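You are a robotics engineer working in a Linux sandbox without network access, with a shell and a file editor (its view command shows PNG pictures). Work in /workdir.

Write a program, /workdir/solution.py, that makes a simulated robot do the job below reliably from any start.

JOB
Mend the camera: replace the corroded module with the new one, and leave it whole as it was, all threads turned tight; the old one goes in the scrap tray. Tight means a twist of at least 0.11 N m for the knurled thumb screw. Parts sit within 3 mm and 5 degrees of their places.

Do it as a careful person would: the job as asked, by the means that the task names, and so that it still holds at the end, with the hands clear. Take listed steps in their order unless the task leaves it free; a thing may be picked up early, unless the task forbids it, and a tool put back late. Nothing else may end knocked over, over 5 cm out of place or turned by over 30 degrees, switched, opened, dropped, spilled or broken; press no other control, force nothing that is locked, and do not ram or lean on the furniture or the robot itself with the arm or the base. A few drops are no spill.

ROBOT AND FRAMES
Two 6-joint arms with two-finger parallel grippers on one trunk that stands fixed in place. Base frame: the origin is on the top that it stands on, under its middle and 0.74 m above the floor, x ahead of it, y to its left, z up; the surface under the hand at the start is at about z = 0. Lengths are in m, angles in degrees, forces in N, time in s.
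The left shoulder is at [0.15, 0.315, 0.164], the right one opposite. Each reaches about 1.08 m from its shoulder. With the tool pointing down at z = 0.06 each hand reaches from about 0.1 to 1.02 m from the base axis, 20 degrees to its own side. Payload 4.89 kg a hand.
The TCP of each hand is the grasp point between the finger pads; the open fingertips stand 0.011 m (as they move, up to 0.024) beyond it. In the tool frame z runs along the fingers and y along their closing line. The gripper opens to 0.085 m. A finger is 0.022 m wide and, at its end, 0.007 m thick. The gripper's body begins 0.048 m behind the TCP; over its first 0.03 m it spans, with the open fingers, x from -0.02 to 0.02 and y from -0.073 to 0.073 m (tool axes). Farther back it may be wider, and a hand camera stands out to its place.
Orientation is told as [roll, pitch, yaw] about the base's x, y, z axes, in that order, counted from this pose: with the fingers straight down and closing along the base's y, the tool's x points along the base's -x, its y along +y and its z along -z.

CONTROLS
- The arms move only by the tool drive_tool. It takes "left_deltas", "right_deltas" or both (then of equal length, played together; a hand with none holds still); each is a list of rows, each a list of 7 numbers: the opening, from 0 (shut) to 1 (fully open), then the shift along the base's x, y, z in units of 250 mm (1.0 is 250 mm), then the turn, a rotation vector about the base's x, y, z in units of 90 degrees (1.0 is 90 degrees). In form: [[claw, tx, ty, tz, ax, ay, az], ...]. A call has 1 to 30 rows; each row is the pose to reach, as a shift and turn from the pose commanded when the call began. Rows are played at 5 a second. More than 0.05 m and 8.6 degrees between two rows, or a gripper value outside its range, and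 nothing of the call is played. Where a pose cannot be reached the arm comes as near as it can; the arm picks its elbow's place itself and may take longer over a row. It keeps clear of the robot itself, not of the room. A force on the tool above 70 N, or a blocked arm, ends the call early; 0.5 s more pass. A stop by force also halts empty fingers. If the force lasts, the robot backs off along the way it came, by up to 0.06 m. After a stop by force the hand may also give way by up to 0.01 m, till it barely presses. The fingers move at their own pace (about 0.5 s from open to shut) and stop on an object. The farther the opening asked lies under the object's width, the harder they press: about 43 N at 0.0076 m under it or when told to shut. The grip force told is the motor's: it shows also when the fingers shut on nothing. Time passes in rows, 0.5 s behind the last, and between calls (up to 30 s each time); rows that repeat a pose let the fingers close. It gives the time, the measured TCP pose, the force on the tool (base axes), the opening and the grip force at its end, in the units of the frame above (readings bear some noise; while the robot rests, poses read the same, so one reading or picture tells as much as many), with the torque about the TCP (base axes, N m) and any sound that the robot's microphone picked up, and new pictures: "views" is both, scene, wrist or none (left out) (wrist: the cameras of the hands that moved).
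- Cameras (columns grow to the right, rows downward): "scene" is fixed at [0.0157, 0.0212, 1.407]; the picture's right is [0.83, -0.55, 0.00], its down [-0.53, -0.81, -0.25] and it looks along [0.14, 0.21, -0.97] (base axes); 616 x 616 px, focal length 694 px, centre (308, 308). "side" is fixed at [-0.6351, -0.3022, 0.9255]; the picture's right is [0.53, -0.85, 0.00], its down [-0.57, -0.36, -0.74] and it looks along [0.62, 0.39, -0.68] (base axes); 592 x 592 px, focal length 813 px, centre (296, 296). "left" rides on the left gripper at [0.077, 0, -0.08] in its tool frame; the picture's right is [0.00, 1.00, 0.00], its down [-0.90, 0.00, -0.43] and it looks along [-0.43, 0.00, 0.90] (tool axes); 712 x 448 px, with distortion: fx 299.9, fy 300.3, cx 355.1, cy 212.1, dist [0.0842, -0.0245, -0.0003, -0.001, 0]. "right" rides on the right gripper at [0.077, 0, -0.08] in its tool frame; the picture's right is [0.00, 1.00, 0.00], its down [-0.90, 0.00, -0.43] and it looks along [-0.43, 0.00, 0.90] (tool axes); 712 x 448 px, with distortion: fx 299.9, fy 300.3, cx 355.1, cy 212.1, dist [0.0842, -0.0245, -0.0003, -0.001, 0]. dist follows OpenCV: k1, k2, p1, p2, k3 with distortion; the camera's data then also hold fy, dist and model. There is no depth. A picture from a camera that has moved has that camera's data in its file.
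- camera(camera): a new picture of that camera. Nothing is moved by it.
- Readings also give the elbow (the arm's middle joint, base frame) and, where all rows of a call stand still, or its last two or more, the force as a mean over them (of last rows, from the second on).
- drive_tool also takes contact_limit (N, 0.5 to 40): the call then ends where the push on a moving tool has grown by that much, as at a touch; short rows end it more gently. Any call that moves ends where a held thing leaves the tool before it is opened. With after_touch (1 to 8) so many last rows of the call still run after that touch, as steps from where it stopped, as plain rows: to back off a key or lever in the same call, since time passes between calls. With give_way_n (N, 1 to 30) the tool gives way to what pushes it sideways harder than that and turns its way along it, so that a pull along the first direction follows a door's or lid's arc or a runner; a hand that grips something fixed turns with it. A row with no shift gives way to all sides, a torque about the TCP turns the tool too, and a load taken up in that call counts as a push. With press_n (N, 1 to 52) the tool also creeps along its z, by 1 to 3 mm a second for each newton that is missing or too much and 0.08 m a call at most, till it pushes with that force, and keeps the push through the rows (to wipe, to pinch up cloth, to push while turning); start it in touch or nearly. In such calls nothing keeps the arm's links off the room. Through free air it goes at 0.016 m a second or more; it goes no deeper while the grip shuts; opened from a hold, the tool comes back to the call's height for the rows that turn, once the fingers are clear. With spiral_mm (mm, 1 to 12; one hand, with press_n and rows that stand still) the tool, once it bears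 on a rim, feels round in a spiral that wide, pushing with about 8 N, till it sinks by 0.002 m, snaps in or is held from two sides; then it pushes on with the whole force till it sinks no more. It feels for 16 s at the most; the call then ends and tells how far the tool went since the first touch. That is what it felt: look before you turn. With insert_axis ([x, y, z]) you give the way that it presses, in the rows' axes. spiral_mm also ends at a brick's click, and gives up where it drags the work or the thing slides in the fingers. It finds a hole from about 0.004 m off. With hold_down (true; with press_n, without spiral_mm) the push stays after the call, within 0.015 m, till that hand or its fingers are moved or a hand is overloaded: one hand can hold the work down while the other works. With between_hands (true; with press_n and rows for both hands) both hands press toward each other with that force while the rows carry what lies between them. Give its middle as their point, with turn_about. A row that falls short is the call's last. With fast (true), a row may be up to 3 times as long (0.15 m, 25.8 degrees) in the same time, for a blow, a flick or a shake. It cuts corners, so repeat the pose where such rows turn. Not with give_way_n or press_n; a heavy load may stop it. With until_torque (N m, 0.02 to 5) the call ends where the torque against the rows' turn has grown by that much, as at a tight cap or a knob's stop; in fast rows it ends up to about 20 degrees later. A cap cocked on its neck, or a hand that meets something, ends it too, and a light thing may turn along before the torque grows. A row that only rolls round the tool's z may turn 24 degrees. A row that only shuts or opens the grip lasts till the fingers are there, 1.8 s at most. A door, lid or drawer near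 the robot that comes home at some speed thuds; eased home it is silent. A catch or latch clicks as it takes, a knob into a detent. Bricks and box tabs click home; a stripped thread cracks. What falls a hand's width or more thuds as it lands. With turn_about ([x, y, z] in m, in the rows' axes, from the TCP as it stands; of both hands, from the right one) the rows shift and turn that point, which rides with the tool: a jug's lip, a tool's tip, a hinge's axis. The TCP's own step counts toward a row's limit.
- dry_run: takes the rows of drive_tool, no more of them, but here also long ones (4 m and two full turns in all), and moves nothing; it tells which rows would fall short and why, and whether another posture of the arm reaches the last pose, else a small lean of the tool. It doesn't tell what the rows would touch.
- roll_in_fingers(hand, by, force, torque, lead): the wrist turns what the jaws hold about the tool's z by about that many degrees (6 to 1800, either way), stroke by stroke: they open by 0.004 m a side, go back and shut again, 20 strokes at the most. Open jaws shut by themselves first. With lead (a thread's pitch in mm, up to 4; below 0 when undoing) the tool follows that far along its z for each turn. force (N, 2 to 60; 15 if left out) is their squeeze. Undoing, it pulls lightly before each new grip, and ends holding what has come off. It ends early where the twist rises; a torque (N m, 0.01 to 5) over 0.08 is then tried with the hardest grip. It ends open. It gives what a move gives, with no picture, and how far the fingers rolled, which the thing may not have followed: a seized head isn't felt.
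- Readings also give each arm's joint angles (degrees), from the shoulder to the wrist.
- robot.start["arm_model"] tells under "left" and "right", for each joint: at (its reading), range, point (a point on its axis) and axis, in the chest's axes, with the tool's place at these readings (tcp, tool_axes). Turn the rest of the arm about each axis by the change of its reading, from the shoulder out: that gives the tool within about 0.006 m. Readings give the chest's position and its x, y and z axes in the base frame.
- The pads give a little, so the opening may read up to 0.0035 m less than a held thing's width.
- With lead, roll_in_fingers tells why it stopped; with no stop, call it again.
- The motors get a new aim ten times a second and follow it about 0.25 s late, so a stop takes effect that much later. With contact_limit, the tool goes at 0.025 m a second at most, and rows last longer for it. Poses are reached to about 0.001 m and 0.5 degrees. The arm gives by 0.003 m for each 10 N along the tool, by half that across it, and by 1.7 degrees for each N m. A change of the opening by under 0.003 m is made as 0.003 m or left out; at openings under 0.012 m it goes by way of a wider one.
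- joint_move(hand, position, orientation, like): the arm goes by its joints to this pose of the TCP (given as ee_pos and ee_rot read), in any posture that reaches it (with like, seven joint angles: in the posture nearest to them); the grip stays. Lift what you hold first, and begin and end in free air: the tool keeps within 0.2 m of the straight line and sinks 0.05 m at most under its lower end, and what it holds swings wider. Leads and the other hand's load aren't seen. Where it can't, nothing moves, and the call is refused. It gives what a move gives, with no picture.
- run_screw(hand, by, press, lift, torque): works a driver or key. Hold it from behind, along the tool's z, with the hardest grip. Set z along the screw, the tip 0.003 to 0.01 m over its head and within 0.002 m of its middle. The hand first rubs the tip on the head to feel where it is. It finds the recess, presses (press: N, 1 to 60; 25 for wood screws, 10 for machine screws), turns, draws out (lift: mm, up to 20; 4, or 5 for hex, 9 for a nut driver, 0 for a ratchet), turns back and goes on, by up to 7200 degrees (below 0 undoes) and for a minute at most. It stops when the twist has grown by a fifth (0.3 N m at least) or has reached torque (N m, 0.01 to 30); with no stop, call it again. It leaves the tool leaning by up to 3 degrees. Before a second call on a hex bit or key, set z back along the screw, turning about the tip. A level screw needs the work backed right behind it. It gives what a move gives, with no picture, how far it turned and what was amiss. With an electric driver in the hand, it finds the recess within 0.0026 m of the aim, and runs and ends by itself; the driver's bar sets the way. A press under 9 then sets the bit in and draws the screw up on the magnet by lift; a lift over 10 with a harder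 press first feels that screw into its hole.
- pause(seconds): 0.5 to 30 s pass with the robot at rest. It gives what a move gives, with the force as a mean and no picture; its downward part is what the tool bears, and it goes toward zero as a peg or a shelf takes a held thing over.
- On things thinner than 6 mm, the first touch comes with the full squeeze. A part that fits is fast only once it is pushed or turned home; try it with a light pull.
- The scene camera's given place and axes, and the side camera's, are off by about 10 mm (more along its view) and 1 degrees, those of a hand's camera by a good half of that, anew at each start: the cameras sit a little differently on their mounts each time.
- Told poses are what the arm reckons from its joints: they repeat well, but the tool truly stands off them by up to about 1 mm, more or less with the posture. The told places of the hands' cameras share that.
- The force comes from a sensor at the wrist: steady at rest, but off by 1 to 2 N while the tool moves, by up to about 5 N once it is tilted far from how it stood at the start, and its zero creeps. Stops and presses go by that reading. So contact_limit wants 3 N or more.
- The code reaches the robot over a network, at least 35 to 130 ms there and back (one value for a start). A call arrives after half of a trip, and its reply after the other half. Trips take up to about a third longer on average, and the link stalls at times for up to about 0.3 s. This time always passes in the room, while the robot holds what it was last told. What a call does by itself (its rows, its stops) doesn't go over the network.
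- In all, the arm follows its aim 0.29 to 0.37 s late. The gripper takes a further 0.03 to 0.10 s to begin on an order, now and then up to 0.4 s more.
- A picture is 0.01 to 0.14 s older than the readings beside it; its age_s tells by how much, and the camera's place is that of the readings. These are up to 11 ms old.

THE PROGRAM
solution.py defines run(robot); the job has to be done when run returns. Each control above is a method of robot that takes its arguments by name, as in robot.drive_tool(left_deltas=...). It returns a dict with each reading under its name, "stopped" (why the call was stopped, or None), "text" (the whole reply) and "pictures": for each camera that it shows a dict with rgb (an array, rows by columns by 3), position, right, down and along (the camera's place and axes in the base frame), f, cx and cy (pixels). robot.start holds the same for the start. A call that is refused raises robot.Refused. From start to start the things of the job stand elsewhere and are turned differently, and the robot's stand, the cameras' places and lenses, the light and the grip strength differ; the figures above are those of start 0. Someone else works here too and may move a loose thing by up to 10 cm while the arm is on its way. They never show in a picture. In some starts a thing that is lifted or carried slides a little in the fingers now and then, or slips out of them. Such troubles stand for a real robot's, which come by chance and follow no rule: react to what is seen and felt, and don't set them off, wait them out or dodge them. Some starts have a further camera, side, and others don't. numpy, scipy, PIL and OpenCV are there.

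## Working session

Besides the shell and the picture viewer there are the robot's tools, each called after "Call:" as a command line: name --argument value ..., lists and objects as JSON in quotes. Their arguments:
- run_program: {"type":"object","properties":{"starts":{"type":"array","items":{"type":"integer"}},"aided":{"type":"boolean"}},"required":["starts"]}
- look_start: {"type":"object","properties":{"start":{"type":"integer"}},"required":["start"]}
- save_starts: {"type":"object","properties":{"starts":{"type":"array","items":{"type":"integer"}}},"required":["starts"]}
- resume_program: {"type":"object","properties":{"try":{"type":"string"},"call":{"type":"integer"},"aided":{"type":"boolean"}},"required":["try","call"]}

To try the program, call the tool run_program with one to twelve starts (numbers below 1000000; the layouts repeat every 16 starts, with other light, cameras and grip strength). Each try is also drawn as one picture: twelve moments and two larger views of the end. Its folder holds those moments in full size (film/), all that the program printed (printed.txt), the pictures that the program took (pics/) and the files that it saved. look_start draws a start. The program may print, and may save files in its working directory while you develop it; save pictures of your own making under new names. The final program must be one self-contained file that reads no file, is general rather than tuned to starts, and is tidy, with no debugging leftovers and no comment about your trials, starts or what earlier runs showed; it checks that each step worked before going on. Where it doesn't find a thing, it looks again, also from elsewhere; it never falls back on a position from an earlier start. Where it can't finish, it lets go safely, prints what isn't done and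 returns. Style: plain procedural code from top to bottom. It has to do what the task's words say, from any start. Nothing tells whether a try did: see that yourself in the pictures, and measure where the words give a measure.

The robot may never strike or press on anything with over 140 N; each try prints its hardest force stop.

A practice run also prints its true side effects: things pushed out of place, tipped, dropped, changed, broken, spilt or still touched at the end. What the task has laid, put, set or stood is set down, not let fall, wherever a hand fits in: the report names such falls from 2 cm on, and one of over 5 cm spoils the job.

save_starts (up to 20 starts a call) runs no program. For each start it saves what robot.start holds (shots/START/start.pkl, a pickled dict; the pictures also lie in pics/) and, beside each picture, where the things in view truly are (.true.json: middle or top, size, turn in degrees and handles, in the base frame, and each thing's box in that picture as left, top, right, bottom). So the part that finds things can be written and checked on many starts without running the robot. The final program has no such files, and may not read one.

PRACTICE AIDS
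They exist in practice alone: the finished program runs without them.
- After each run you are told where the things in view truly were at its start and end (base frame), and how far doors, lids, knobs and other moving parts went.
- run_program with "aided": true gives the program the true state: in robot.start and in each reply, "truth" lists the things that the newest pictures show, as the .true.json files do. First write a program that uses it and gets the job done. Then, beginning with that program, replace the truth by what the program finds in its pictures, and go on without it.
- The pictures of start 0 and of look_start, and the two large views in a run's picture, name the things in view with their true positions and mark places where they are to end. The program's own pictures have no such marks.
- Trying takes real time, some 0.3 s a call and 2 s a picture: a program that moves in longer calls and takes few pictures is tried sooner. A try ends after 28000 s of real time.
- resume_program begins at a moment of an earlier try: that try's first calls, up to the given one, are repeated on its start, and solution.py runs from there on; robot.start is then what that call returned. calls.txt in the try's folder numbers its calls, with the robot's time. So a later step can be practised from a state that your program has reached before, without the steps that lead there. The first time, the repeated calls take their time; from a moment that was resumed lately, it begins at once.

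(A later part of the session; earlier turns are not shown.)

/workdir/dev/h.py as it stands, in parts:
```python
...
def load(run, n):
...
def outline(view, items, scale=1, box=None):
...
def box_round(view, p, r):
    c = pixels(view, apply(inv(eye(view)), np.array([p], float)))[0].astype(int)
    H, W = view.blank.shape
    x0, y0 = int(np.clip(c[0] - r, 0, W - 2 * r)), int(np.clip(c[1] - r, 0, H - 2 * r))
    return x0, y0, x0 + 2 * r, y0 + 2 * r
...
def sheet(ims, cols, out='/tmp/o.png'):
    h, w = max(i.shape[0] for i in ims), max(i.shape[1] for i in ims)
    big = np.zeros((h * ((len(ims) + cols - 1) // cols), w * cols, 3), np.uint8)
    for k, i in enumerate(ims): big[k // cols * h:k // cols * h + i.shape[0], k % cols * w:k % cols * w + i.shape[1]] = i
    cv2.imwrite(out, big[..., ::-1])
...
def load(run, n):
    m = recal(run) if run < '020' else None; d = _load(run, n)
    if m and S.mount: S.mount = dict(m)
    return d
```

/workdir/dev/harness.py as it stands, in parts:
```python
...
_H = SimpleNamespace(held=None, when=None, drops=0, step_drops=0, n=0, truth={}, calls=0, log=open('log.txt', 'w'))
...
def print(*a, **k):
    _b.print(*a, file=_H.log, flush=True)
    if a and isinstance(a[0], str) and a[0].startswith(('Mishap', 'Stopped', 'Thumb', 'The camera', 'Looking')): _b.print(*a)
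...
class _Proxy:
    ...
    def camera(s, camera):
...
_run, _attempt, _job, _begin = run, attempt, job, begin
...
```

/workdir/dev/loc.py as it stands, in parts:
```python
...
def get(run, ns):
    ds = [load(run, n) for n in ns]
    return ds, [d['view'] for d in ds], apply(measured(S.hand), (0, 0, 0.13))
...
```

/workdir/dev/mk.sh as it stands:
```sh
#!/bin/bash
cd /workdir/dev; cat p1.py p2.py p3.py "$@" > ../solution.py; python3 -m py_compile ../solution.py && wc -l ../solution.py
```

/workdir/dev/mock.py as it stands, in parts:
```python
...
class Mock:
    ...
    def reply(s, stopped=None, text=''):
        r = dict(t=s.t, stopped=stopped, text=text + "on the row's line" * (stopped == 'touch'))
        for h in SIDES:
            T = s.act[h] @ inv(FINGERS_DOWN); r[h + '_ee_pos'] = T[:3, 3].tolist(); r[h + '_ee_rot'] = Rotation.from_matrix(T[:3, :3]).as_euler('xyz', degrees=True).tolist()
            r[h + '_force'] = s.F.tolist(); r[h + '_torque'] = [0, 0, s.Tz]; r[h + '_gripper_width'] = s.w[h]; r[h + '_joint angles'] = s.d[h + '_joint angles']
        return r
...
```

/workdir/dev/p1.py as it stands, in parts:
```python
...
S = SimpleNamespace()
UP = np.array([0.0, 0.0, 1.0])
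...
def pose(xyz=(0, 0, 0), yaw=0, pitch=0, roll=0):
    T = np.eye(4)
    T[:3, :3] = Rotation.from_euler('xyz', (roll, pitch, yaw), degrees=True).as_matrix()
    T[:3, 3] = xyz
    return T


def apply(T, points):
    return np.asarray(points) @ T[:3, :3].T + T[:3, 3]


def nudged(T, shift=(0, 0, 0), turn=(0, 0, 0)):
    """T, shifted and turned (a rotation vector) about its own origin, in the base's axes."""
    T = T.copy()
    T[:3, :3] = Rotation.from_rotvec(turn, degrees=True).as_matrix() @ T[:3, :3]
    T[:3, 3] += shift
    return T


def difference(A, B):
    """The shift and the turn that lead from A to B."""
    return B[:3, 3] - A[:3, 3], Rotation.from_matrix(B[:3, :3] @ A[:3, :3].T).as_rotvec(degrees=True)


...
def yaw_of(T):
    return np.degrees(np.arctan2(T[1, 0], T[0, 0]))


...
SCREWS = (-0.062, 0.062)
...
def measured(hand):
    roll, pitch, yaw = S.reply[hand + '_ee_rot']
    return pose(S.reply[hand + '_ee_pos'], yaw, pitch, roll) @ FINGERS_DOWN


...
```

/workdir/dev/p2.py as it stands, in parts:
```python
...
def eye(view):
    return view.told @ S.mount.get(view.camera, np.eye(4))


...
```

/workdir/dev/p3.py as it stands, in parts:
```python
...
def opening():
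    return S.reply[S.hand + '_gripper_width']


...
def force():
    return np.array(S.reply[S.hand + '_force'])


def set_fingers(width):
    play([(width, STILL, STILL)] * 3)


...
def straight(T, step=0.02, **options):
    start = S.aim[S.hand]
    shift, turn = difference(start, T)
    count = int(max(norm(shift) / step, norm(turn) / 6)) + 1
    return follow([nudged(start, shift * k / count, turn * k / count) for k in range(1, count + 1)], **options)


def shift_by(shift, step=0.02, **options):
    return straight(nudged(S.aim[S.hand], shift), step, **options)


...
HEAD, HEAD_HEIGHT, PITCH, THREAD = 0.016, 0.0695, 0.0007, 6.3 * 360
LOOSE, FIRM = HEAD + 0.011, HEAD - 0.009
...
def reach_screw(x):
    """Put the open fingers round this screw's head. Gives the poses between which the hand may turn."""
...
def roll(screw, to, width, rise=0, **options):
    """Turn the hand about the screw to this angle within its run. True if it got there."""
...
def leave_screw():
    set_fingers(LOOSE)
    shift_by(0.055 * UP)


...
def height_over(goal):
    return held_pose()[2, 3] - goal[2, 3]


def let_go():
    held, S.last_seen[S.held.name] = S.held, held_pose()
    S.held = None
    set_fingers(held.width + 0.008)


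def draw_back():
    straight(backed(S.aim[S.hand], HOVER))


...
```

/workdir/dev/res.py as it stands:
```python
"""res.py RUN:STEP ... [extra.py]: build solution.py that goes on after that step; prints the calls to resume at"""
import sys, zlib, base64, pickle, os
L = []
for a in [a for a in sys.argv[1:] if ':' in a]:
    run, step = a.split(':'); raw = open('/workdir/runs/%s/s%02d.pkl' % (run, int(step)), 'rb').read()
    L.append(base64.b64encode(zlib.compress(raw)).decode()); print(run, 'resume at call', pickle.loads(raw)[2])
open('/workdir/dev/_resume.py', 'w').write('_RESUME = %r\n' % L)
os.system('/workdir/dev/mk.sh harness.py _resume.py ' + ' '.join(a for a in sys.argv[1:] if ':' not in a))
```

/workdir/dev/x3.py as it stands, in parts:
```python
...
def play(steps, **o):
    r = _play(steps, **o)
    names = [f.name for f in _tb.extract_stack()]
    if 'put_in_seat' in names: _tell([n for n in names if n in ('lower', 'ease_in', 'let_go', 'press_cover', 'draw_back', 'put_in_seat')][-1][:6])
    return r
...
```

```bash
cd /workdir; cat dev/h.py; cat runs/026*/printed.txt | cut -c1-220 | head -40; grep -n "pic v" runs/025_start55/log.txt | sed -n 40,64p
```

```text
"""offline helpers: load a saved picture + state"""
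import sys, pickle, glob, time, json
exec(open('/workdir/dev/p1.py').read() + open('/workdir/dev/p2.py').read() + open('/workdir/dev/p3.py').read())
np.set_printoptions(precision=3, suppress=True, linewidth=200)
def load(run, n):
    d = pickle.load(open(glob.glob('/workdir/runs/%s/**/v%03d.pkl' % (run, n), recursive=True)[0], 'rb'))
    for k in list(vars(S)): delattr(S, k)
    for k, v in d['S'].items(): setattr(S, k, v)
    S.held = SimpleNamespace(**S.held) if S.held else None; S.caution = getattr(S, 'caution', 0); S.bad_grips = getattr(S, 'bad_grips', [])
    d['view'] = view_of(d['pic'], d['cam'])
    d['T'] = {}
    for t in d['truth'] or []: d['T'].setdefault(t['name'], t)
    return d
PAL = np.array([(60,90,140),(200,150,80),(255,255,255),(40,40,40),(150,150,150),(0,200,0),(255,0,0),(160,80,0),(255,0,255),(0,0,0)], np.uint8)
def outline(view, items, scale=1, box=None):
    im = np.clip(view.rgb, 0, 255).astype(np.uint8)
    x0, y0, x1, y1 = box or (0, 0, im.shape[1], im.shape[0])
    im = cv2.resize(np.ascontiguousarray(im[y0:y1, x0:x1]), None, fx=scale, fy=scale, interpolation=cv2.INTER_CUBIC)
    for solids, T, col in items:
        for s in solids:
            P = apply(inv(eye(view)) @ T, s.points)
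            if P[:, 2].min() < 0.01: continue
            h = cv2.convexHull(pixels(view, P).astype(np.float32))[:, 0]
            cv2.polylines(im, [np.round(((h - (x0, y0) + 0.5) * scale - 0.5) * 16).astype(np.int32)], True, col, 1, cv2.LINE_AA, 4)
    return im
def box_round(view, p, r):
    c = pixels(view, apply(inv(eye(view)), np.array([p], float)))[0].astype(int)
    H, W = view.blank.shape
    x0, y0 = int(np.clip(c[0] - r, 0, W - 2 * r)), int(np.clip(c[1] - r, 0, H - 2 * r))
    return x0, y0, x0 + 2 * r, y0 + 2 * r
def classes(view, box, scale, names=('table', 'metal', 'dark', 'green')):
    x0, y0, x1, y1 = box
    s = {n: view.suits[COLOURS.index(n)][y0:y1, x0:x1].astype(np.float32)[..., None] for n in COLOURS[:-2]}
    im = s['table'] * (0, 0, 160) + s['metal'] * (110, 110, 0) + s['dark'] * (140, 0, 0) + s['green'] * (0, 255, 0) + s['rust'] * (0, 90, 90)
    return cv2.resize(np.clip(im, 0, 255).astype(np.uint8), None, fx=scale, fy=scale, interpolation=cv2.INTER_NEAREST)
def sheet(ims, cols, out='/tmp/o.png'):
    h, w = max(i.shape[0] for i in ims), max(i.shape[1] for i in ims)
    big = np.zeros((h * ((len(ims) + cols - 1) // cols), w * cols, 3), np.uint8)
    for k, i in enumerate(ims): big[k // cols * h:k // cols * h + i.shape[0], k % cols * w:k % cols * w + i.shape[1]] = i
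    cv2.imwrite(out, big[..., ::-1])
_load, _CAL = load, {}
def recal(run, verbose=False):
    """the mount of the near hand's camera, fitted anew with the present models"""
    if run not in _CAL:
        views = []
        for n in range(1, 12):
            d = _load(run, n)
            if 'survey_board' not in d['who']: break
            views.append(d['view']); t = d['T'].get('dome cover') or t
        _load(run, len(views) + 1); S.things = {k: v for k, v in S.things.items()}; old = S.things['board']
        names, solids = assembly(); backs = [backdrop(v, names) for v in views]
        T, share = refine(backs, solids, old, FLAT, [old] * len(backs))
        _CAL[run] = dict(S.mount)
        if verbose:
            felt = pickle.load(open('/workdir/runs/%s/s05.pkl' % run, 'rb'))[0]['boards'][views[0].camera]
            print(run, len(views), 'share %.2f' % share, 'old-felt', np.round((old - felt)[:2, 3] * 1000, 1), 'new-felt', np.round((T - felt)[:2, 3] * 1000, 1), '%.2f' % difference(felt, T)[1][2], 'truth-felt', np.round((t['centre'] - felt[:3, 3])[:2] * 1000, 1))
    return _CAL[run]
def load(run, n):
    m = recal(run) if run < '020' else None; d = _load(run, n)
    if m and S.mount: S.mount = dict(m)
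    return d
lower  h 18.2 [ 1.  -0.4] [-0.9 -0.4 -1.1] w58.0 ([0, 0, 77], 0) ([-62, 0, 58], 0) ([62, 0, 58], 0) 
lower  h  6.6 [ 0.9 -0.3] [-0.6 -1.  -0.8] w58.0 ([-1, 0, 66], 3) ([-62, 0, 47], 0) ([58, -1, 49], 2) stop
ease_i h  6.3 [ 0.9 -0.3] [-0.7 -0.7 -0.8] w58.0 ([-1, 0, 65], 3) ([-62, 0, 47], 0) ([58, -1, 49], 2) 
ease_i h  6.4 [ 0.9 -0.3] [-0.7 -0.9 -0.9] w58.0 ([-1, 0, 65], 3) ([-62, 0, 47], 0) ([58, -1, 49], 2) stop
let_go h  8.2 [ 0.9 -0.3] [-0.4 -0.4  0.1] w66.0 ([0, 1, 65], 3) ([-62, 0, 47], 0) ([64, -3, 49], 2) 
press_ h  3.6 [ 1.1 -0.7] [-0.7 -0.3  0.2] w66.0 ([-1, 0, 65], 2) ([-62, 0, 47], 0) ([65, -7, 49], 2) stop
press_ h  3.7 [1.4 0.1] [-0.3 -0.8  0.1] w66.4 ([0, 0, 65], 2) ([-62, 0, 47], 0) ([64, -5, 49], 3) stop
the cover does not lie flat on the base
wait   h  3.8 [ 1.5 -0. ] [-0.3 -0.4  0. ] w66.4 ([0, 0, 65], 2) ([-62, 0, 47], 0) ([65, -6, 49], 2) stop
draw_b h 63.6 [1.2 0.2] [-0.4 -0.9 -0.2] w66.0 ([-1, 1, 65], 3) ([-62, 0, 47], 0) ([65, -6, 49], 4) 
back   h 63.6 [1.2 0.2] [-0.4 -0.9 -0.2] w66.0 ([-1, 1, 65], 3) ([-62, 0, 47], 0) ([66, -5, 49], 3) 
426:  c336 pic v040 right ['attempt', 'recover']
434:  c342 pic v041 right ['examine', 'look_at']
437:  c345 pic v042 right ['examine', 'look_at']
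441:  c349 pic v043 right ['examine', 'look_at']
445:  c351 pic v044 right ['attempt', 'bring']
453:  c358 pic v045 right ['bring', 'shift_part']
574:  c463 pic v046 right ['attempt', 'recover']
584:  c472 pic v047 right ['look_again', 'look_at']
588:  c474 pic v048 right ['attempt', 'bring']
597:  c482 pic v049 right ['bring', 'shift_part']
620:  c502 pic v050 right ['bring', 'shift_part']
625:  c504 pic v051 right ['look_again', 'look_at']
629:  c506 pic v052 right ['attempt', 'bring']
637:  c513 pic v053 right ['bring', 'shift_part']
645:  c519 pic v054 right ['bring', 'shift_part']
650:  c521 pic v055 right ['look_again', 'look_at']
654:  c523 pic v056 right ['attempt', 'bring']
662:  c530 pic v057 right ['bring', 'shift_part']
759:  c612 pic v058 right ['bring', 'shift_part']
764:  c614 pic v059 right ['look_again', 'look_at']
768:  c616 pic v060 right ['attempt', 'bring']
775:  c622 pic v061 right ['bring', 'shift_part']
778:  c624 pic v062 right ['bring', 'shift_part']
795:  c637 pic v063 right ['examine', 'look_at']
798:  c640 pic v064 right ['examine', 'look_at']
```

```bash
cd /workdir; cat > /tmp/a.py <<'E'
exec(open('/workdir/dev/h.py').read())
ims=[]
for n in (49,53,57,58):
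    d=load('025_start55',n); v=d['view']
    for x in SCREWS:
        p=apply(S.things['board'],(x,0,0.034))
        b=box_round(v,p,55)
        ims.append(outline(v,[],3,b))
sheet(ims,4)
E
python3 /tmp/a.py
```

```text
(no output)
```

View /tmp/o.png

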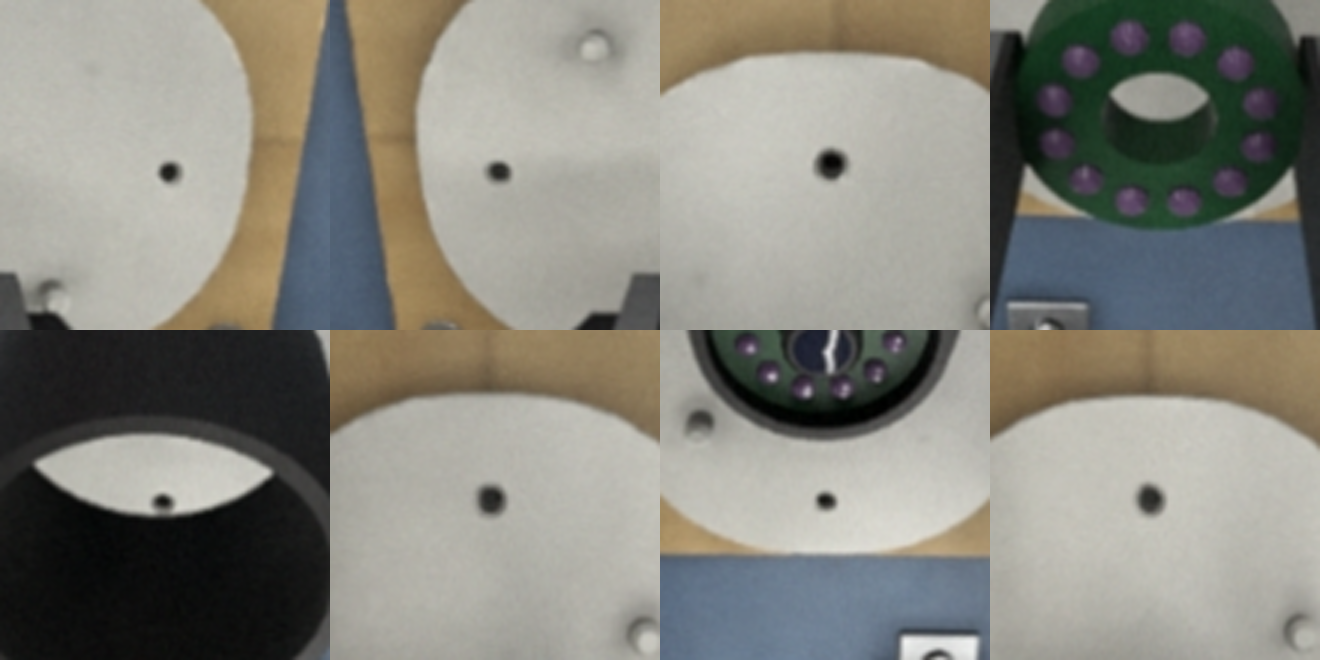

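```bash
cd /workdir; cat > dev/x4.py <<'E'
def _tell(tag):
    r = S.robot.r.camera(camera=S.hand); B = S.things['board']
    _b.print('%-6s h%5.1f' % (tag, 1000 * height_over(_H.goal) if S.held else -1), np.round(apply(inv(B), measured(S.hand)[:3, 3])[:2] * 1000, 1), np.round(force(), 1), *[(np.round(apply(inv(B), t['centre']) * 1000).astype(int).tolist(), t.get('tilt'), round(t['yaw'] - yaw_of(B)) if 'cover' in t['name'] else '') for t in r['truth'] if 'screw' in t['name'] or 'cover' in t['name']], 'stop' * bool(S.reply['stopped']))
def put_in_seat(goal):
    _H.goal = goal
    _tell('above')
    shift_by((0.015 - height_over(goal)) * UP, 0.005, contact_limit=6)
    for k in range(16):
        _tell('step')
        if not shift_by(-0.001 * UP, contact_limit=4): _tell('stop'); break
    raise SystemExit
def run(robot):
    _H.rng = np.random.default_rng(1)
    try: _run(_Proxy(robot))
    except SystemExit: pass
E
python3 dev/res.py 025_start63:12 025_start55:12 x4.py
```

```text
1820 ../solution.py
025_start63 resume at call 349
025_start55 resume at call 612
```

Call:
resume_program --try "025_start63" --call 349 --aided true

```text
start 63: the program ran to its end; ended at 894 s after 37 calls; force stops 0; side effects: dc cover is still touched; picture: runs/028_start63/film.png
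truly, at the start (base frame, m): infrared lamp ring middle [0.032, -0.15, 0.053], turned 90.0 degrees; lens shroud middle [0.032, -0.15, 0.046], turned 90.0 degrees; dome cover middle [0.032, -0.15, 0.062], turned 90.0 degrees; new module middle [-0.063, 0.101, 0.015], turned 125.0 degrees; knurled thumb screw middle [0.032, -0.212, 0.043], turned 90.0 degrees; knurled thumb screw middle [0.032, -0.088, 0.043], turned 90.0 degrees; corroded module middle [0.032, -0.15, 0.045], turned 90.0 degrees; scrap top [0.206, -0.02, 0.004], turned 63.0 degrees
truly, at the end (base frame, m): infrared lamp ring middle [0.032, -0.149, 0.053], turned 90.0 degrees; lens shroud middle [0.032, -0.15, 0.046], turned 90.0 degrees; dome cover middle [0.032, -0.151, 0.065], turned 90.0 degrees; new module middle [0.032, -0.15, 0.045], turned -90.0 degrees; knurled thumb screw middle [0.032, -0.212, 0.047], turned -148.0 degrees; knurled thumb screw middle [0.032, -0.093, 0.049], turned -55.0 degrees; corroded module middle [0.207, -0.019, 0.025], turned 60.0 degrees; scrap top [0.206, -0.02, 0.004], turned 63.0 degrees; scrap tray middle [0.206, -0.02, 0.013], turned 63.0 degrees; leaflet middle [-0.27, -0.062, 0.133], turned 101.0 degrees
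above  h 48.2 [ 1.4 -0.6] [ 0.  -0.1 -1.7] ([0, -1, 110], 0, -1) ([-62, 1, 91], 0, '') ([62, -1, 90], 0, '') 
step   h 15.3 [ 1.3 -0.7] [-0.6 -0.6 -1.5] ([0, -1, 76], 0, -1) ([-62, 1, 58], 0, '') ([62, -1, 57], 0, '') 
step   h 14.2 [ 1.3 -0.8] [-0.4 -0.5 -1.2] ([0, -1, 76], 0, -1) ([-62, 1, 57], 0, '') ([62, -1, 56], 0, '') 
step   h 12.8 [ 1.1 -0.7] [-0.4 -0.4 -0.9] ([-1, -1, 74], 0, -1) ([-62, 1, 55], 0, '') ([62, -1, 55], 0, '') 
step   h 12.0 [ 1.2 -0.7] [-0.5 -0.4 -0.7] ([-1, -1, 74], 0, -1) ([-62, 1, 55], 0, '') ([62, -1, 54], 0, '') 
step   h 10.6 [ 1.3 -0.6] [-0.3 -0.5 -1.5] ([0, -1, 72], 0, -1) ([-62, 1, 53], 0, '') ([62, -1, 53], 0, '') 
step   h 10.1 [ 1.2 -0.6] [-0.5 -0.3 -1.2] ([0, -1, 71], 0, -1) ([-62, 1, 53], 0, '') ([62, -1, 52], 0, '') 
step   h  8.5 [ 1.4 -0.6] [ 0.1  0.  -1.9] ([0, -1, 70], 0, -1) ([-62, 1, 51], 0, '') ([62, -1, 51], 0, '') 
step   h  8.0 [ 1.3 -0.6] [ 0.2 -0.4 -1.6] ([0, -1, 69], 0, -1) ([-62, 1, 51], 0, '') ([62, -1, 50], 0, '') 
step   h  6.7 [ 1.9 -0.5] [-0.5 -0.3 -1.5] ([1, -1, 68], 1, 0) ([-62, -1, 51], 1, '') ([58, 1, 49], 8, '') 
step   h  5.7 [ 1.9 -0.5] [-0.4 -0.9 -2.2] ([0, 0, 67], 1, 0) ([-62, 0, 47], 0, '') ([58, 0, 49], 1, '') 
step   h  4.9 [ 2.1 -0.5] [-0.3 -1.4 -1.4] ([0, -1, 66], 1, 0) ([-62, 0, 47], 0, '') ([57, 1, 49], 1, '') 
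stop   h  3.6 [ 1.6 -0.1] [-1.1 -1.7 -1. ] ([-1, 0, 65], 2, 0) ([-62, 0, 47], 0, '') ([57, 0, 49], 2, '') stop
```

```bash
cd /workdir; cat > dev/x4.py <<'E'
def _state():
    r = S.robot.r.camera(camera=S.hand); B = S.things['board']
    sc = sorted([np.round(apply(inv(B), t['centre']) * 1000).astype(int).tolist() for t in r['truth'] if 'screw' in t['name']])
    co = [(np.round(apply(inv(B), t['centre']) * 1000).astype(int).tolist(), t.get('tilt')) for t in r['truth'] if 'cover' in t['name']]
    bad = len(sc) != 2 or max(np.hypot(abs(s[0]) - 62, s[1]) for s in sc) > 2.6
    return bad, '%s %s' % (sc, co)
def put_in_seat(goal):
    B = S.things['board']
    shift_by((0.012 - height_over(goal)) * UP, 0.005, contact_limit=6); shift_by((0.012 - height_over(goal)) * UP)
    aim = S.aim[S.hand]
    for dx, dy, dyaw in _TRIALS:
        top = nudged(aim, B[:3, :3] @ (dx / 1000, dy / 1000, 0), (0, 0, dyaw))
        straight(top)
        ok = shift_by(-0.0072 * UP, 0.002, contact_limit=4)
        bad, text = _state()
        d = difference(top, measured(S.hand))
        _b.print((dx, dy, dyaw), 'h%.1f' % (1000 * height_over(goal)), 'dev', np.round(B[:3, :3].T @ d[0] * 1000, 1)[:2], '%.1f' % d[1][2], np.round(B[:3, :3].T @ force(), 1), text, 'BAD' * bad, 'stop' * (not ok))
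        straight(top, 0.002)
        if bad:
            bad, text = _state(); _b.print('    lifted', text, 'BAD' * bad)
            if bad:
                S.robot.r.pause(seconds=5); bad, text = _state(); _b.print('    waited', text, 'BAD' * bad)
            for axis in range(3):
                if bad:
                    shift_by(0.01 * UP)
                    play([(S.width[S.hand], np.eye(3)[axis] * 0.008 * (k % 2), np.zeros(3)) for k in range(11)])
                    shift_by(-0.01 * UP)
                    bad, text = _state(); _b.print('    shaken', text, 'BAD' * bad)
            if bad: break
    raise SystemExit
_TRIALS = [(0.5, 0, 0.7), (0.5, 0, 0.7), (0.5, 0.5, 0.7), (0.5, -0.5, 0.7), (1, 0, 0.7), (0, 0, 0.7), (0.5, 1, 0.7), (0.5, -1, 0.7), (1.5, 0, 0.7), (-0.5, 0, 0.7), (0.5, 0, 0), (0.5, 0, 1.4), (0, 0, 0), (0, 0, 0), (0.5, 1.5, 0.7), (0.5, -1.5, 0.7), (2, 0, 0.7), (-1, 0, 0.7), (0.5, 2.5, 0.7), (3, 0, 0.7)]
def run(robot):
    _H.rng = np.random.default_rng(1)
    try: _run(_Proxy(robot))
    except SystemExit: pass
E
python3 dev/res.py 025_start63:12 025_start55:12 x4.py; python3 - <<'E'
import json,glob
f=sorted(glob.glob('/workdir/shots/0/**/*.true.json',recursive=True)+glob.glob('/workdir/start0/pics/*.true.json'))
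print(f[:2])
d=json.load(open(f[0]))
for t in (d if isinstance(d,list) else d.get('things',d)):
    if 'screw' in t['name'] or 'cover' in t['name']: print(t)
E
```

```text
1840 ../solution.py
025_start63 resume at call 349
025_start55 resume at call 612
['/workdir/shots/0/pics/000_left.true.json', '/workdir/shots/0/pics/000_right.true.json']
{'name': 'dome cover', 'centre': [0.154, 0.199, 0.062], 'size': [0.156, 0.09, 0.055], 'yaw': -135.0, 'tilt': 0, 'foot_top_z': [0.034, 0.089]}
{'name': 'knurled thumb screw', 'centre': [0.198, 0.243, 0.043], 'size': [0.016, 0.016, 0.029], 'yaw': -135.0, 'tilt': 0, 'foot_top_z': [0.028, 0.057]}
{'name': 'knurled thumb screw', 'centre': [0.11, 0.156, 0.043], 'size': [0.016, 0.016, 0.029], 'yaw': -135.0, 'tilt': 0, 'foot_top_z': [0.028, 0.057]}
```

Call:
resume_program --try "025_start63" --call 349 --aided true

```text
start 63: the program crashed; ended at 883 s after 17 calls; force stops 0; side effects: dc cover is still touched; picture: runs/029_start63/film.png
truly, at the start (base frame, m): infrared lamp ring middle [0.032, -0.15, 0.053], turned 90.0 degrees; lens shroud middle [0.032, -0.15, 0.046], turned 90.0 degrees; dome cover middle [0.032, -0.15, 0.062], turned 90.0 degrees; new module middle [-0.063, 0.101, 0.015], turned 125.0 degrees; knurled thumb screw middle [0.032, -0.212, 0.043], turned 90.0 degrees; knurled thumb screw middle [0.032, -0.088, 0.043], turned 90.0 degrees; corroded module middle [0.032, -0.15, 0.045], turned 90.0 degrees; scrap top [0.206, -0.02, 0.004], turned 63.0 degrees
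truly, at the end (base frame, m): infrared lamp ring middle [0.032, -0.149, 0.053], turned 90.0 degrees; lens shroud middle [0.032, -0.15, 0.046], turned 90.0 degrees; dome cover middle [0.033, -0.15, 0.066], turned 90.0 degrees; new module middle [0.032, -0.15, 0.045], turned -90.0 degrees; knurled thumb screw middle [0.033, -0.212, 0.049], turned -151.0 degrees; knurled thumb screw middle [0.032, -0.088, 0.047], turned -52.0 degrees; corroded module middle [0.207, -0.019, 0.025], turned 60.0 degrees; scrap top [0.206, -0.02, 0.004], turned 63.0 degrees; scrap tray middle [0.206, -0.02, 0.013], turned 63.0 degrees; leaflet middle [-0.27, -0.062, 0.133], turned 101.0 degrees
Traceback (most recent call last):
  File "solution.py", line 1839, in run
    try: _run(_Proxy(robot))
         ~~~~^^^^^^^^^^^^^^^
  File "solution.py", line 1712, in run
    attempt(*steps[0][1:])
    ~~~~~~~^^^^^^^^^^^^^^^
  File "solution.py", line 1789, in attempt
    r = _attempt(action, *a); _H.step += 1; _H.step_drops = 0
  File "solution.py", line 1688, in attempt
    return action(*arguments)
  File "solution.py", line 1643, in bring
    shift_part(name, grip, goal, target)
    ~~~~~~~~~~^^^^^^^^^^^^^^^^^^^^^^^^^^
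  File "solution.py", line 1609, in shift_part
    (put_in_seat if target == 'seat' else set_down)(goal)
    ~~~~~~~~~~~~~~~~~~~~~~~~~~~~~~~~~~~~~~~~~~~~~~~^^^^^^
  File "solution.py", line 1822, in put_in_seat
    _b.print((dx, dy, dyaw), 'h%.1f' % (1000 * height_over(goal)), 'dev', np.round(B[:3, :3].T @ d[0] * 1000, 1)[:2], '%.1f' % d[1][2], np.round(B[:3, :3].T @ force(), 1), text, 'BAD' * bad, 'stop' * (not ok))
                                                                                                                                                                                  ~~~~~~^~~~~
TypeError: can't multiply sequence by non-int of type 'numpy.bool'
```

```bash
cd /workdir; sed -i "s/    return bad, '%s %s'/    return bool(bad), '%s %s'/" dev/x4.py; python3 dev/res.py 025_start63:12 025_start55:12 x4.py
```

```text
1840 ../solution.py
025_start63 resume at call 349
025_start55 resume at call 612
```

Call:
resume_program --try "025_start63" --call 349 --aided true

```text
start 63: the program ran to its end; ended at 917 s after 41 calls; force stops 0; side effects: dc cover is still touched; picture: runs/030_start63/film.png
truly, at the start (base frame, m): infrared lamp ring middle [0.032, -0.15, 0.053], turned 90.0 degrees; lens shroud middle [0.032, -0.15, 0.046], turned 90.0 degrees; dome cover middle [0.032, -0.15, 0.062], turned 90.0 degrees; new module middle [-0.063, 0.101, 0.015], turned 125.0 degrees; knurled thumb screw middle [0.032, -0.212, 0.043], turned 90.0 degrees; knurled thumb screw middle [0.032, -0.088, 0.043], turned 90.0 degrees; corroded module middle [0.032, -0.15, 0.045], turned 90.0 degrees; scrap top [0.206, -0.02, 0.004], turned 63.0 degrees
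truly, at the end (base frame, m): infrared lamp ring middle [0.032, -0.149, 0.053], turned 90.0 degrees; lens shroud middle [0.032, -0.15, 0.046], turned 90.0 degrees; dome cover middle [0.032, -0.149, 0.074], turned 90.0 degrees; new module middle [0.032, -0.15, 0.045], turned -90.0 degrees; knurled thumb screw middle [0.031, -0.213, 0.06], turned -153.0 degrees; knurled thumb screw middle [0.032, -0.092, 0.051], turned -54.0 degrees; corroded module middle [0.207, -0.019, 0.025], turned 60.0 degrees; scrap top [0.206, -0.02, 0.004], turned 63.0 degrees; scrap tray middle [0.206, -0.02, 0.013], turned 63.0 degrees; leaflet middle [-0.27, -0.062, 0.133], turned 101.0 degrees
(0.5, 0, 0.7) h4.8 dev [-0.   0.1] 0.1 [-0.5  0.7 -1.4] [[-62, 0, 48], [62, 0, 47]] [([1, 0, 66], 1)]  
(0.5, 0, 0.7) h4.8 dev [ 0.1 -0.1] 0.1 [-0.6  0.2 -1.3] [[-62, 0, 51], [62, 0, 47]] [([2, 0, 66], 4)]  
(0.5, 0.5, 0.7) h6.3 dev [-0.5 -0.5] 0.0 [-0.8  0.5 -1.6] [[-62, 0, 49], [59, 0, 49]] [([0, 0, 68], 0)] BAD stop
    lifted [[-62, 0, 55], [59, 0, 55]] [([0, 0, 74], 0)] BAD
    waited [[-62, 0, 55], [59, 0, 55]] [([0, 0, 74], 0)] BAD
    shaken [[-63, 0, 55], [58, 0, 56]] [([0, 0, 74], 0)] BAD
    shaken [[-63, 1, 60], [57, 0, 51]] [([0, 0, 74], 4)] BAD
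    shaken [[-63, 1, 60], [58, 0, 51]] [([1, 0, 74], 4)] BAD
```

```bash
cd /workdir; cat > dev/x4.py <<'E'
def _state():
    r = S.robot.r.camera(camera=S.hand); B = S.things['board']
    sc = sorted([np.round(apply(inv(B), t['centre']) * 1000).astype(int).tolist() for t in r['truth'] if 'screw' in t['name']])
    co = [(np.round(apply(inv(B), t['centre']) * 1000).astype(int).tolist(), t.get('tilt')) for t in r['truth'] if 'cover' in t['name']]
    return sc, '%s %s' % (sc, co)
def put_in_seat(goal):
    B = S.things['board']
    shift_by((0.02 - height_over(goal)) * UP, 0.005, contact_limit=6); shift_by((0.02 - height_over(goal)) * UP)
    aim = S.aim[S.hand]; rel = inv(goal @ pose((0, 0, 0.02))) @ aim
    for kind, dx, dy in _TRIALS:
        pivot, tilt, high, low = {'pin+': ((0.04, -0.027, 0), pose(roll=8), 0.010, 0.0055), 'pin-': ((-0.04, 0.027, 0), pose(roll=-8), 0.010, 0.0055), 'screw+': ((0.062, 0, -0.006), pose(pitch=10), 0.010, 0.0045), 'screw-': ((-0.062, 0, -0.006), pose(pitch=-10), 0.010, 0.0045)}[kind]
        top = goal @ pose((dx / 1000, dy / 1000, high)) @ pose(pivot) @ tilt @ inv(pose(pivot)) @ rel
        straight(top, 0.004)
        sc0, text0 = _state()
        ok = shift_by((low - high) * UP, 0.002, contact_limit=4)
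        sc, text = _state()
        bad = len(sc) != 2 or bool(np.abs(np.subtract(sc, sc0))[:, :2].max() > 2)
        d = difference(top, measured(S.hand))
        _b.print(kind, (dx, dy), 'dev', np.round(B[:3, :3].T @ d[0] * 1000, 1), np.round(B[:3, :3].T @ force(), 1), text0, '->', text, 'BAD' * bad, 'stop' * (not ok))
        straight(top, 0.002)
        if bad: break
    raise SystemExit
_TRIALS = [('pin+', 0.5, 0.5), ('pin+', 0, 0), ('pin+', -0.5, -0.5), ('pin+', -1, -1), ('pin+', 1.5, 1.5), ('pin+', -2, -2)] + [('screw+', x, y) for x, y in ((0.5, 0.7), (0.5, 0.2), (0, 0), (0.5, -0.5), (0.5, 1.5), (0.5, -1.2), (0.5, 2.5), (0.5, 4))]
def run(robot):
    _H.rng = np.random.default_rng(1)
    try: _run(_Proxy(robot))
    except SystemExit: pass
E
python3 dev/res.py 025_start63:12 025_start55:12 x4.py
```

```text
1832 ../solution.py
025_start63 resume at call 349
025_start55 resume at call 612
```

Call:
resume_program --try "025_start63" --call 349 --aided true

```text
start 63: the program ran to its end; ended at 912 s after 49 calls; force stops 0; side effects: dc cover is still touched; picture: runs/031_start63/film.png
truly, at the start (base frame, m): infrared lamp ring middle [0.032, -0.15, 0.053], turned 90.0 degrees; lens shroud middle [0.032, -0.15, 0.046], turned 90.0 degrees; dome cover middle [0.032, -0.15, 0.062], turned 90.0 degrees; new module middle [-0.063, 0.101, 0.015], turned 125.0 degrees; knurled thumb screw middle [0.032, -0.212, 0.043], turned 90.0 degrees; knurled thumb screw middle [0.032, -0.088, 0.043], turned 90.0 degrees; corroded module middle [0.032, -0.15, 0.045], turned 90.0 degrees; scrap top [0.206, -0.02, 0.004], turned 63.0 degrees
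truly, at the end (base frame, m): infrared lamp ring middle [0.032, -0.15, 0.053], turned 90.0 degrees; lens shroud middle [0.032, -0.15, 0.046], turned 93.0 degrees; dome cover middle [0.031, -0.143, 0.081], turned 90.0 degrees; new module middle [0.032, -0.15, 0.045], turned -90.0 degrees; knurled thumb screw middle [0.031, -0.207, 0.075], turned -156.0 degrees; knurled thumb screw middle [0.032, -0.086, 0.05], turned -49.0 degrees; corroded module middle [0.207, -0.019, 0.025], turned 60.0 degrees; scrap top [0.206, -0.02, 0.004], turned 63.0 degrees; scrap tray middle [0.206, -0.02, 0.013], turned 63.0 degrees; leaflet middle [-0.27, -0.062, 0.133], turned 101.0 degrees
pin+ (0.5, 0.5) dev [-0.3 -0.  -4.3] [-0.4  0.8 -0.9] [[-62, -1, 56], [62, -1, 55]] [([0, -4, 75], 8)] -> [[-63, 0, 52], [62, -1, 51]] [([0, -4, 71], 8)]  
pin+ (0, 0) dev [ 0.5  0.3 -4.5] [-0.3  1.4 -1.1] [[-62, -1, 57], [62, -1, 56]] [([0, -4, 75], 8)] -> [[-62, -1, 52], [62, -1, 51]] [([0, -4, 71], 8)]  
pin+ (-0.5, -0.5) dev [ 0.2  0.4 -1.9] [ 0.1  1.1 -1.8] [[-63, -2, 57], [61, -2, 56]] [([0, -5, 75], 8)] -> [[-63, -1, 55], [61, -1, 54]] [([0, -4, 73], 8)]  stop
pin+ (-1, -1) dev [ 0.7  1.1 -1.2] [-0.7  1.2 -1.9] [[-63, -1, 57], [61, -1, 56]] [([0, -4, 75], 8)] -> [[-63, -1, 55], [61, -1, 55]] [([0, -4, 74], 8)]  stop
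pin+ (1.5, 1.5) dev [-0.1  0.1 -3.8] [-1.8  0.9 -1.5] [[-61, 0, 57], [63, 0, 56]] [([2, -3, 75], 8)] -> [[-61, 0, 53], [63, 0, 52]] [([1, -3, 71], 8)]  
pin+ (-2, -2) dev [ 1.2  2.  -2.6] [3.3 6.2 1.4] [[-64, -2, 57], [61, -2, 56]] [([-1, -5, 75], 8)] -> [[-63, -1, 54], [61, -1, 53]] [([-1, -4, 72], 8)]  
screw+ (0.5, 0.7) dev [-0.9  0.4 -4.7] [-0.6  0.3 -3. ] [[-57, 1, 74], [65, 0, 52]] [([8, 1, 82], 11)] -> [[-58, 1, 69], [62, 0, 47]] [([6, 1, 76], 11)] BAD stop
```

```bash
cd /workdir; cat > dev/x4.py <<'E'
def _tell(tag):
    B = S.things['board']; r = S.robot.r.camera(camera='scene'); tr = r['truth']
    if sum('screw' in t['name'] for t in tr) < 2: tr = tr + S.robot.r.camera(camera=S.hand)['truth']
    sc = sorted({(*np.round(apply(inv(B), t['centre']) * 1000).astype(int).tolist(), t['tilt']) for t in tr if 'screw' in t['name']})
    co = {(*np.round(apply(inv(B), t['centre']) * 1000).astype(int).tolist(), t.get('tilt')) for t in tr if 'cover' in t['name']}
    _b.print('%-8s' % tag, np.round(apply(inv(B), measured(S.hand)[:3, 3]) * 1000, 1), np.round(B[:3, :3].T @ force(), 1), 'w%.1f' % (opening() * 1000), sc, co, 'stop' * bool(S.reply['stopped']))
_put = put_in_seat
def put_in_seat(goal):
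    global LOOSE
    try: _put(goal); _b.print('went in')
    except Trouble as t: _b.print(t); draw_back()
    S.things['cover'] = goal
    _tell('back')
    LOOSE = HEAD + 0.02
    for x in SCREWS[::-1]:
        screw = reach_screw(x); _tell('at %d' % (x * 1000))
        for k in range(3):
            at = screw.at + np.clip((0 if screw.at > screw.span / 2 else screw.span) - screw.at, -90, 90) * (k > 0)
            roll(screw, at, LOOSE); set_fingers(FIRM); _tell('pinch'); set_fingers(LOOSE)
        leave_screw(); _tell('left')
    raise SystemExit
def run(robot):
    _H.rng = np.random.default_rng(1)
    try: _run(_Proxy(robot))
    except SystemExit: pass
E
python3 dev/res.py 025_start63:12 025_start55:12 x4.py; for r in runs/02[1-5]_*; do echo -n "$(basename $r): "; grep -h "^Mishap" $r/log.txt | grep -c "slipped" | tr '\n' ' '; grep -c DROP $r/log.txt | tr '\n' ' '; grep -c PLAN $r/log.txt| tr '\n' ' '; grep -h "^Mishap" $r/log.txt | grep "slipped" | sed 's/Mishap: the //; s/ slipped.*//' | tr '\n' ','; echo; done
```

```text
1830 ../solution.py
025_start63 resume at call 349
025_start55 resume at call 612
021_start32: 0 0 9 
021_start33: 0 0 10 
021_start34: 0 0 9 
021_start35: 1 0 10 new module,
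021_start36: 1 0 10 new module,
021_start37: 0 0 13 
021_start39: 0 0 12 
021_start41: 0 0 9 
021_start42: 2 0 13 new module,new module,
021_start43: 0 0 12 
021_start45: 0 0 9 
021_start47: 0 0 0 
022_start37: 0 0 2 
023_start41: 0 0 2 
024_start36: 1 0 4 new module,
025_start48: 0 0 9 
025_start50: 0 0 14 
025_start51: 0 0 11 
025_start52: 1 0 11 cover,
025_start53: 0 0 9 
025_start54: 0 0 9 
025_start55: 2 0 16 new module,new module,
025_start56: 0 0 11 
025_start57: 1 0 13 old module,
025_start60: 0 0 10 
025_start62: 0 0 9 
025_start63: 5 0 17 cover,cover,cover,cover,cover,
```

Call:
resume_program --try "025_start63" --call 349 --aided true

```text
start 63: the program ran to its end; ended at 936 s after 56 calls; force stops 0; side effects: none; picture: runs/032_start63/film.png
truly, at the start (base frame, m): infrared lamp ring middle [0.032, -0.15, 0.053], turned 90.0 degrees; lens shroud middle [0.032, -0.15, 0.046], turned 90.0 degrees; dome cover middle [0.032, -0.15, 0.062], turned 90.0 degrees; new module middle [-0.063, 0.101, 0.015], turned 125.0 degrees; knurled thumb screw middle [0.032, -0.212, 0.043], turned 90.0 degrees; knurled thumb screw middle [0.032, -0.088, 0.043], turned 90.0 degrees; corroded module middle [0.032, -0.15, 0.045], turned 90.0 degrees; scrap top [0.206, -0.02, 0.004], turned 63.0 degrees
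truly, at the end (base frame, m): infrared lamp ring middle [0.032, -0.149, 0.053], turned 90.0 degrees; lens shroud middle [0.032, -0.15, 0.046], turned 90.0 degrees; dome cover middle [0.032, -0.15, 0.062], turned 90.0 degrees; new module middle [0.032, -0.15, 0.045], turned -90.0 degrees; knurled thumb screw middle [0.032, -0.212, 0.047], turned -155.0 degrees; knurled thumb screw middle [0.032, -0.088, 0.047], turned -49.0 degrees; corroded module middle [0.207, -0.019, 0.025], turned 60.0 degrees; scrap top [0.206, -0.02, 0.004], turned 63.0 degrees; scrap tray middle [0.206, -0.02, 0.013], turned 63.0 degrees; leaflet middle [-0.27, -0.062, 0.133], turned 101.0 degrees
went in
back     [  1.8  -0.  119. ] [-0.1  0.5 -0.2] w66.0 [(-62, 0, 47, 0), (62, 0, 47, 0)] {(0, 0, 62, 0)} 
at 62    [62.5  0.1 74.6] [-1.   0.3  0.3] w36.0 [(-62, 0, 47, 0), (62, 0, 47, 0)] {(0, 0, 62, 0)} 
pinch    [62.5  0.3 74.8] [-0.9  1.3  1.1] w16.8 [(-62, 0, 47, 0), (62, 0, 47, 0)] {(0, 0, 62, 0)} 
pinch    [62.  -0.1 73.5] [-3.3  1.7  0.8] w16.8 [(-62, 0, 47, 0), (62, 0, 47, 0)] {(0, 0, 62, 0)} 
pinch    [62.4  0.  73.7] [0.2 2.5 0.5] w16.8 [(-62, 0, 47, 0), (62, 0, 47, 0)] {(0, 0, 62, 0)} 
left     [ 62.1  -0.2 129.3] [-0.4  0.3 -0.2] w36.0 [(-62, 0, 47, 0), (62, 0, 47, 0)] {(0, 0, 62, 0)} 
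at -62   [-61.8  -0.3  74.6] [-0.8  0.4  0.4] w36.0 [(-62, 0, 47, 0), (62, 0, 47, 0)] {(0, 0, 62, 0)} 
pinch    [-61.8   0.2  74.7] [-0.9  3.5  1. ] w16.8 [(-62, 0, 47, 0), (62, 0, 47, 0)] {(0, 0, 62, 0)} 
pinch    [-62.1  -0.1  74.6] [-0.6  0.4  1.1] w16.8 [(-62, 0, 47, 0), (62, 0, 47, 0)] {(0, 0, 62, 0)} 
pinch    [-62.1   0.3  74.5] [-0.3  3.3 -0.5] w16.8 [(-62, 0, 47, 0), (62, 0, 47, 0)] {(0, 0, 62, 0)} 
left     [-62.    0.2 129. ] [-0.4  0.4 -0.2] w36.0 [(-62, 0, 47, 0), (62, 0, 47, 0)] {(0, 0, 62, 0)}
```

```bash
cd /workdir; cat > dev/x4.py <<'E'
def _truth():
    B = S.things['board']; tr = S.robot.r.camera(camera=S.hand)['truth']
    if sum('screw' in t['name'] for t in tr) < 2: tr = tr + S.robot.r.camera(camera='scene')['truth']
    sc = sorted({(*np.round(apply(inv(B), t['centre']) * 1000).astype(int).tolist(), t['tilt']) for t in tr if 'screw' in t['name']})
    co = {(*np.round(apply(inv(B), t['centre']) * 1000).astype(int).tolist(), t.get('tilt')) for t in tr if 'cover' in t['name']}
    return sc, co
def _tell(tag):
    B = S.things['board']; sc, co = _truth()
    _b.print('%-8s' % tag, np.round(apply(inv(B), measured(S.hand)[:3, 3]) * 1000, 1), np.round(B[:3, :3].T @ force(), 1), 'w%.1f' % (opening() * 1000), sc, co, 'stop' * bool(S.reply['stopped']))
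    return bool(max(np.hypot(abs(s[0]) - 62, s[1]) for s in sc) > 2.6)
def put_in_seat(goal):
    global LOOSE
    B = S.things['board']; rng = np.random.default_rng()
    shift_by((0.012 - height_over(goal)) * UP, 0.005, contact_limit=6); shift_by((0.012 - height_over(goal)) * UP)
    aim = S.aim[S.hand]
    for k in range(12):
        dx, dy, dyaw = rng.normal(0, (0.5, 0.5, 0.3))
        top = nudged(aim, B[:3, :3] @ (dx / 1000, dy / 1000, 0), (0, 0, dyaw))
        straight(top)
        shift_by(-0.0072 * UP, 0.002, contact_limit=4)
        if _tell('%.1f %.1f %.1f' % (dx, dy, dyaw)): break
        straight(top, 0.002)
    else: raise SystemExit
    let_go(); draw_back()
    S.things['cover'] = goal
    _tell('back')
    LOOSE = HEAD + 0.02
    for x in SCREWS[::-1]:
        screw = reach_screw(x); _tell('at %d' % (x * 1000))
        for k in range(2):
            at = screw.at + np.clip((0 if screw.at > screw.span / 2 else screw.span) - screw.at, -90, 90) * (k > 0)
            roll(screw, at, LOOSE); set_fingers(FIRM); _tell('pinch'); set_fingers(LOOSE)
        leave_screw()
    _tell('left')
    raise SystemExit
def run(robot):
    _H.rng = np.random.default_rng(1)
    try: _run(_Proxy(robot))
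    except SystemExit: pass
E
python3 dev/res.py 025_start63:12 025_start55:12 x4.py
```

```text
1844 ../solution.py
025_start63 resume at call 349
025_start55 resume at call 612
```

Call:
resume_program --try "025_start63" --call 349 --aided true

```text
start 63: the program ran to its end; ended at 964 s after 81 calls; force stops 0; side effects: none; picture: runs/033_start63/film.png
truly, at the start (base frame, m): infrared lamp ring middle [0.032, -0.15, 0.053], turned 90.0 degrees; lens shroud middle [0.032, -0.15, 0.046], turned 90.0 degrees; dome cover middle [0.032, -0.15, 0.062], turned 90.0 degrees; new module middle [-0.063, 0.101, 0.015], turned 125.0 degrees; knurled thumb screw middle [0.032, -0.212, 0.043], turned 90.0 degrees; knurled thumb screw middle [0.032, -0.088, 0.043], turned 90.0 degrees; corroded module middle [0.032, -0.15, 0.045], turned 90.0 degrees; scrap top [0.206, -0.02, 0.004], turned 63.0 degrees
truly, at the end (base frame, m): infrared lamp ring middle [0.032, -0.149, 0.053], turned 90.0 degrees; lens shroud middle [0.032, -0.15, 0.046], turned 86.0 degrees; dome cover middle [0.032, -0.15, 0.062], turned 90.0 degrees; new module middle [0.032, -0.15, 0.045], turned -90.0 degrees; knurled thumb screw middle [0.032, -0.212, 0.047], turned -46.0 degrees; knurled thumb screw middle [0.032, -0.088, 0.047], turned -172.0 degrees; corroded module middle [0.207, -0.019, 0.025], turned 60.0 degrees; scrap top [0.206, -0.02, 0.004], turned 63.0 degrees; scrap tray middle [0.206, -0.02, 0.013], turned 63.0 degrees; leaflet middle [-0.27, -0.062, 0.133], turned 101.0 degrees
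0.1 -1.3 0.1 [ 1.3 -1.  69.1] [-0.6  3.6 -0.4] w58.0 [(-62, 0, 48, 1), (62, 0, 47, 0)] {(0, -1, 66, 1)} 
-0.7 0.6 -0.0 [ 1.2  0.5 69. ] [ 0.8  0.1 -1.2] w58.0 [(-62, 1, 50, 3), (62, 0, 47, 0)] {(1, 0, 66, 3)} 
-0.6 -0.0 0.1 [ 0.8 -0.  69.1] [ 0.6  0.6 -0.6] w58.0 [(-61, -1, 51, 3), (62, 0, 47, 0)] {(1, 0, 66, 3)} 
-0.7 -0.3 -0.2 [ 1.  -0.  69.5] [ 1.2  0.6 -0.5] w58.0 [(-62, -1, 51, 3), (62, 0, 47, 0)] {(1, 0, 66, 3)} 
-0.3 -0.1 -0.2 [ 1.3 -0.3 71.8] [-0.4  0.9 -1.5] w58.0 [(-61, -1, 53, 3), (62, 0, 47, 2)] {(1, 0, 69, 3)} stop
0.2 -0.1 0.3 [ 2.2 -0.5 68.8] [-0.5  0.4 -1.5] w58.0 [(-61, -2, 50, 3), (62, 0, 47, 0)] {(2, -1, 66, 3)} 
0.6 0.1 0.2 [ 1.9 -0.4 68.6] [-0.8  0.5 -0.6] w58.0 [(-61, -2, 49, 3), (62, 0, 47, 0)] {(1, -1, 65, 3)} 
0.3 -0.6 -0.7 [ 1.6 -0.3 70.5] [-0.8  0.6 -0.9] w58.0 [(-61, -1, 51, 3), (62, 0, 47, 0)] {(1, 0, 67, 3)} stop
-0.9 1.0 -0.1 [ 1.   1.1 73.7] [-0.4  0.4 -1.7] w58.0 [(-61, -2, 53, 1), (60, 6, 50, 2)] {(1, 1, 71, 1)} stop
back     [  0.6   1.2 134. ] [-0.4  0.  -0.4] w66.4 [(-62, 0, 47, 0), (62, 0, 47, 0)] {(0, 0, 62, 0)} 
at 62    [62.4  0.3 74.6] [-0.3  0.5  0. ] w36.4 [(-62, 0, 47, 0), (62, 0, 47, 0)] {(0, 0, 62, 0)} 
pinch    [62.5  0.2 74.8] [-0.5 -0.1  0.7] w16.4 [(-62, 0, 47, 0), (62, 0, 47, 0)] {(0, 0, 62, 0)} 
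pinch    [62.2  0.4 74.5] [-3.   2.2  0.3] w16.4 [(-62, 0, 47, 0), (62, 0, 47, 0)] {(0, 0, 62, 0)} 
at -62   [-61.2   0.1  73.6] [-0.5  0.6 -0.1] w36.0 [(-62, 0, 47, 0), (62, 0, 47, 0)] {(0, 0, 62, 0)} 
pinch    [-61.3   0.4  73.6] [-1.2  2.4  0. ] w16.8 [(-62, 0, 47, 0), (62, 0, 47, 0)] {(0, 0, 62, 0)} 
pinch    [-61.9  -0.5  73.4] [-2.3  1.7 -0.2] w16.8 [(-62, 0, 47, 0), (62, 0, 47, 0)] {(0, 0, 62, 0)} 
left     [-61.8  -0.2 128.8] [-0.5  0.3  0.3] w36.0 [(-62, 0, 47, 0), (62, 0, 47, 0)] {(0, 0, 62, 0)}
```

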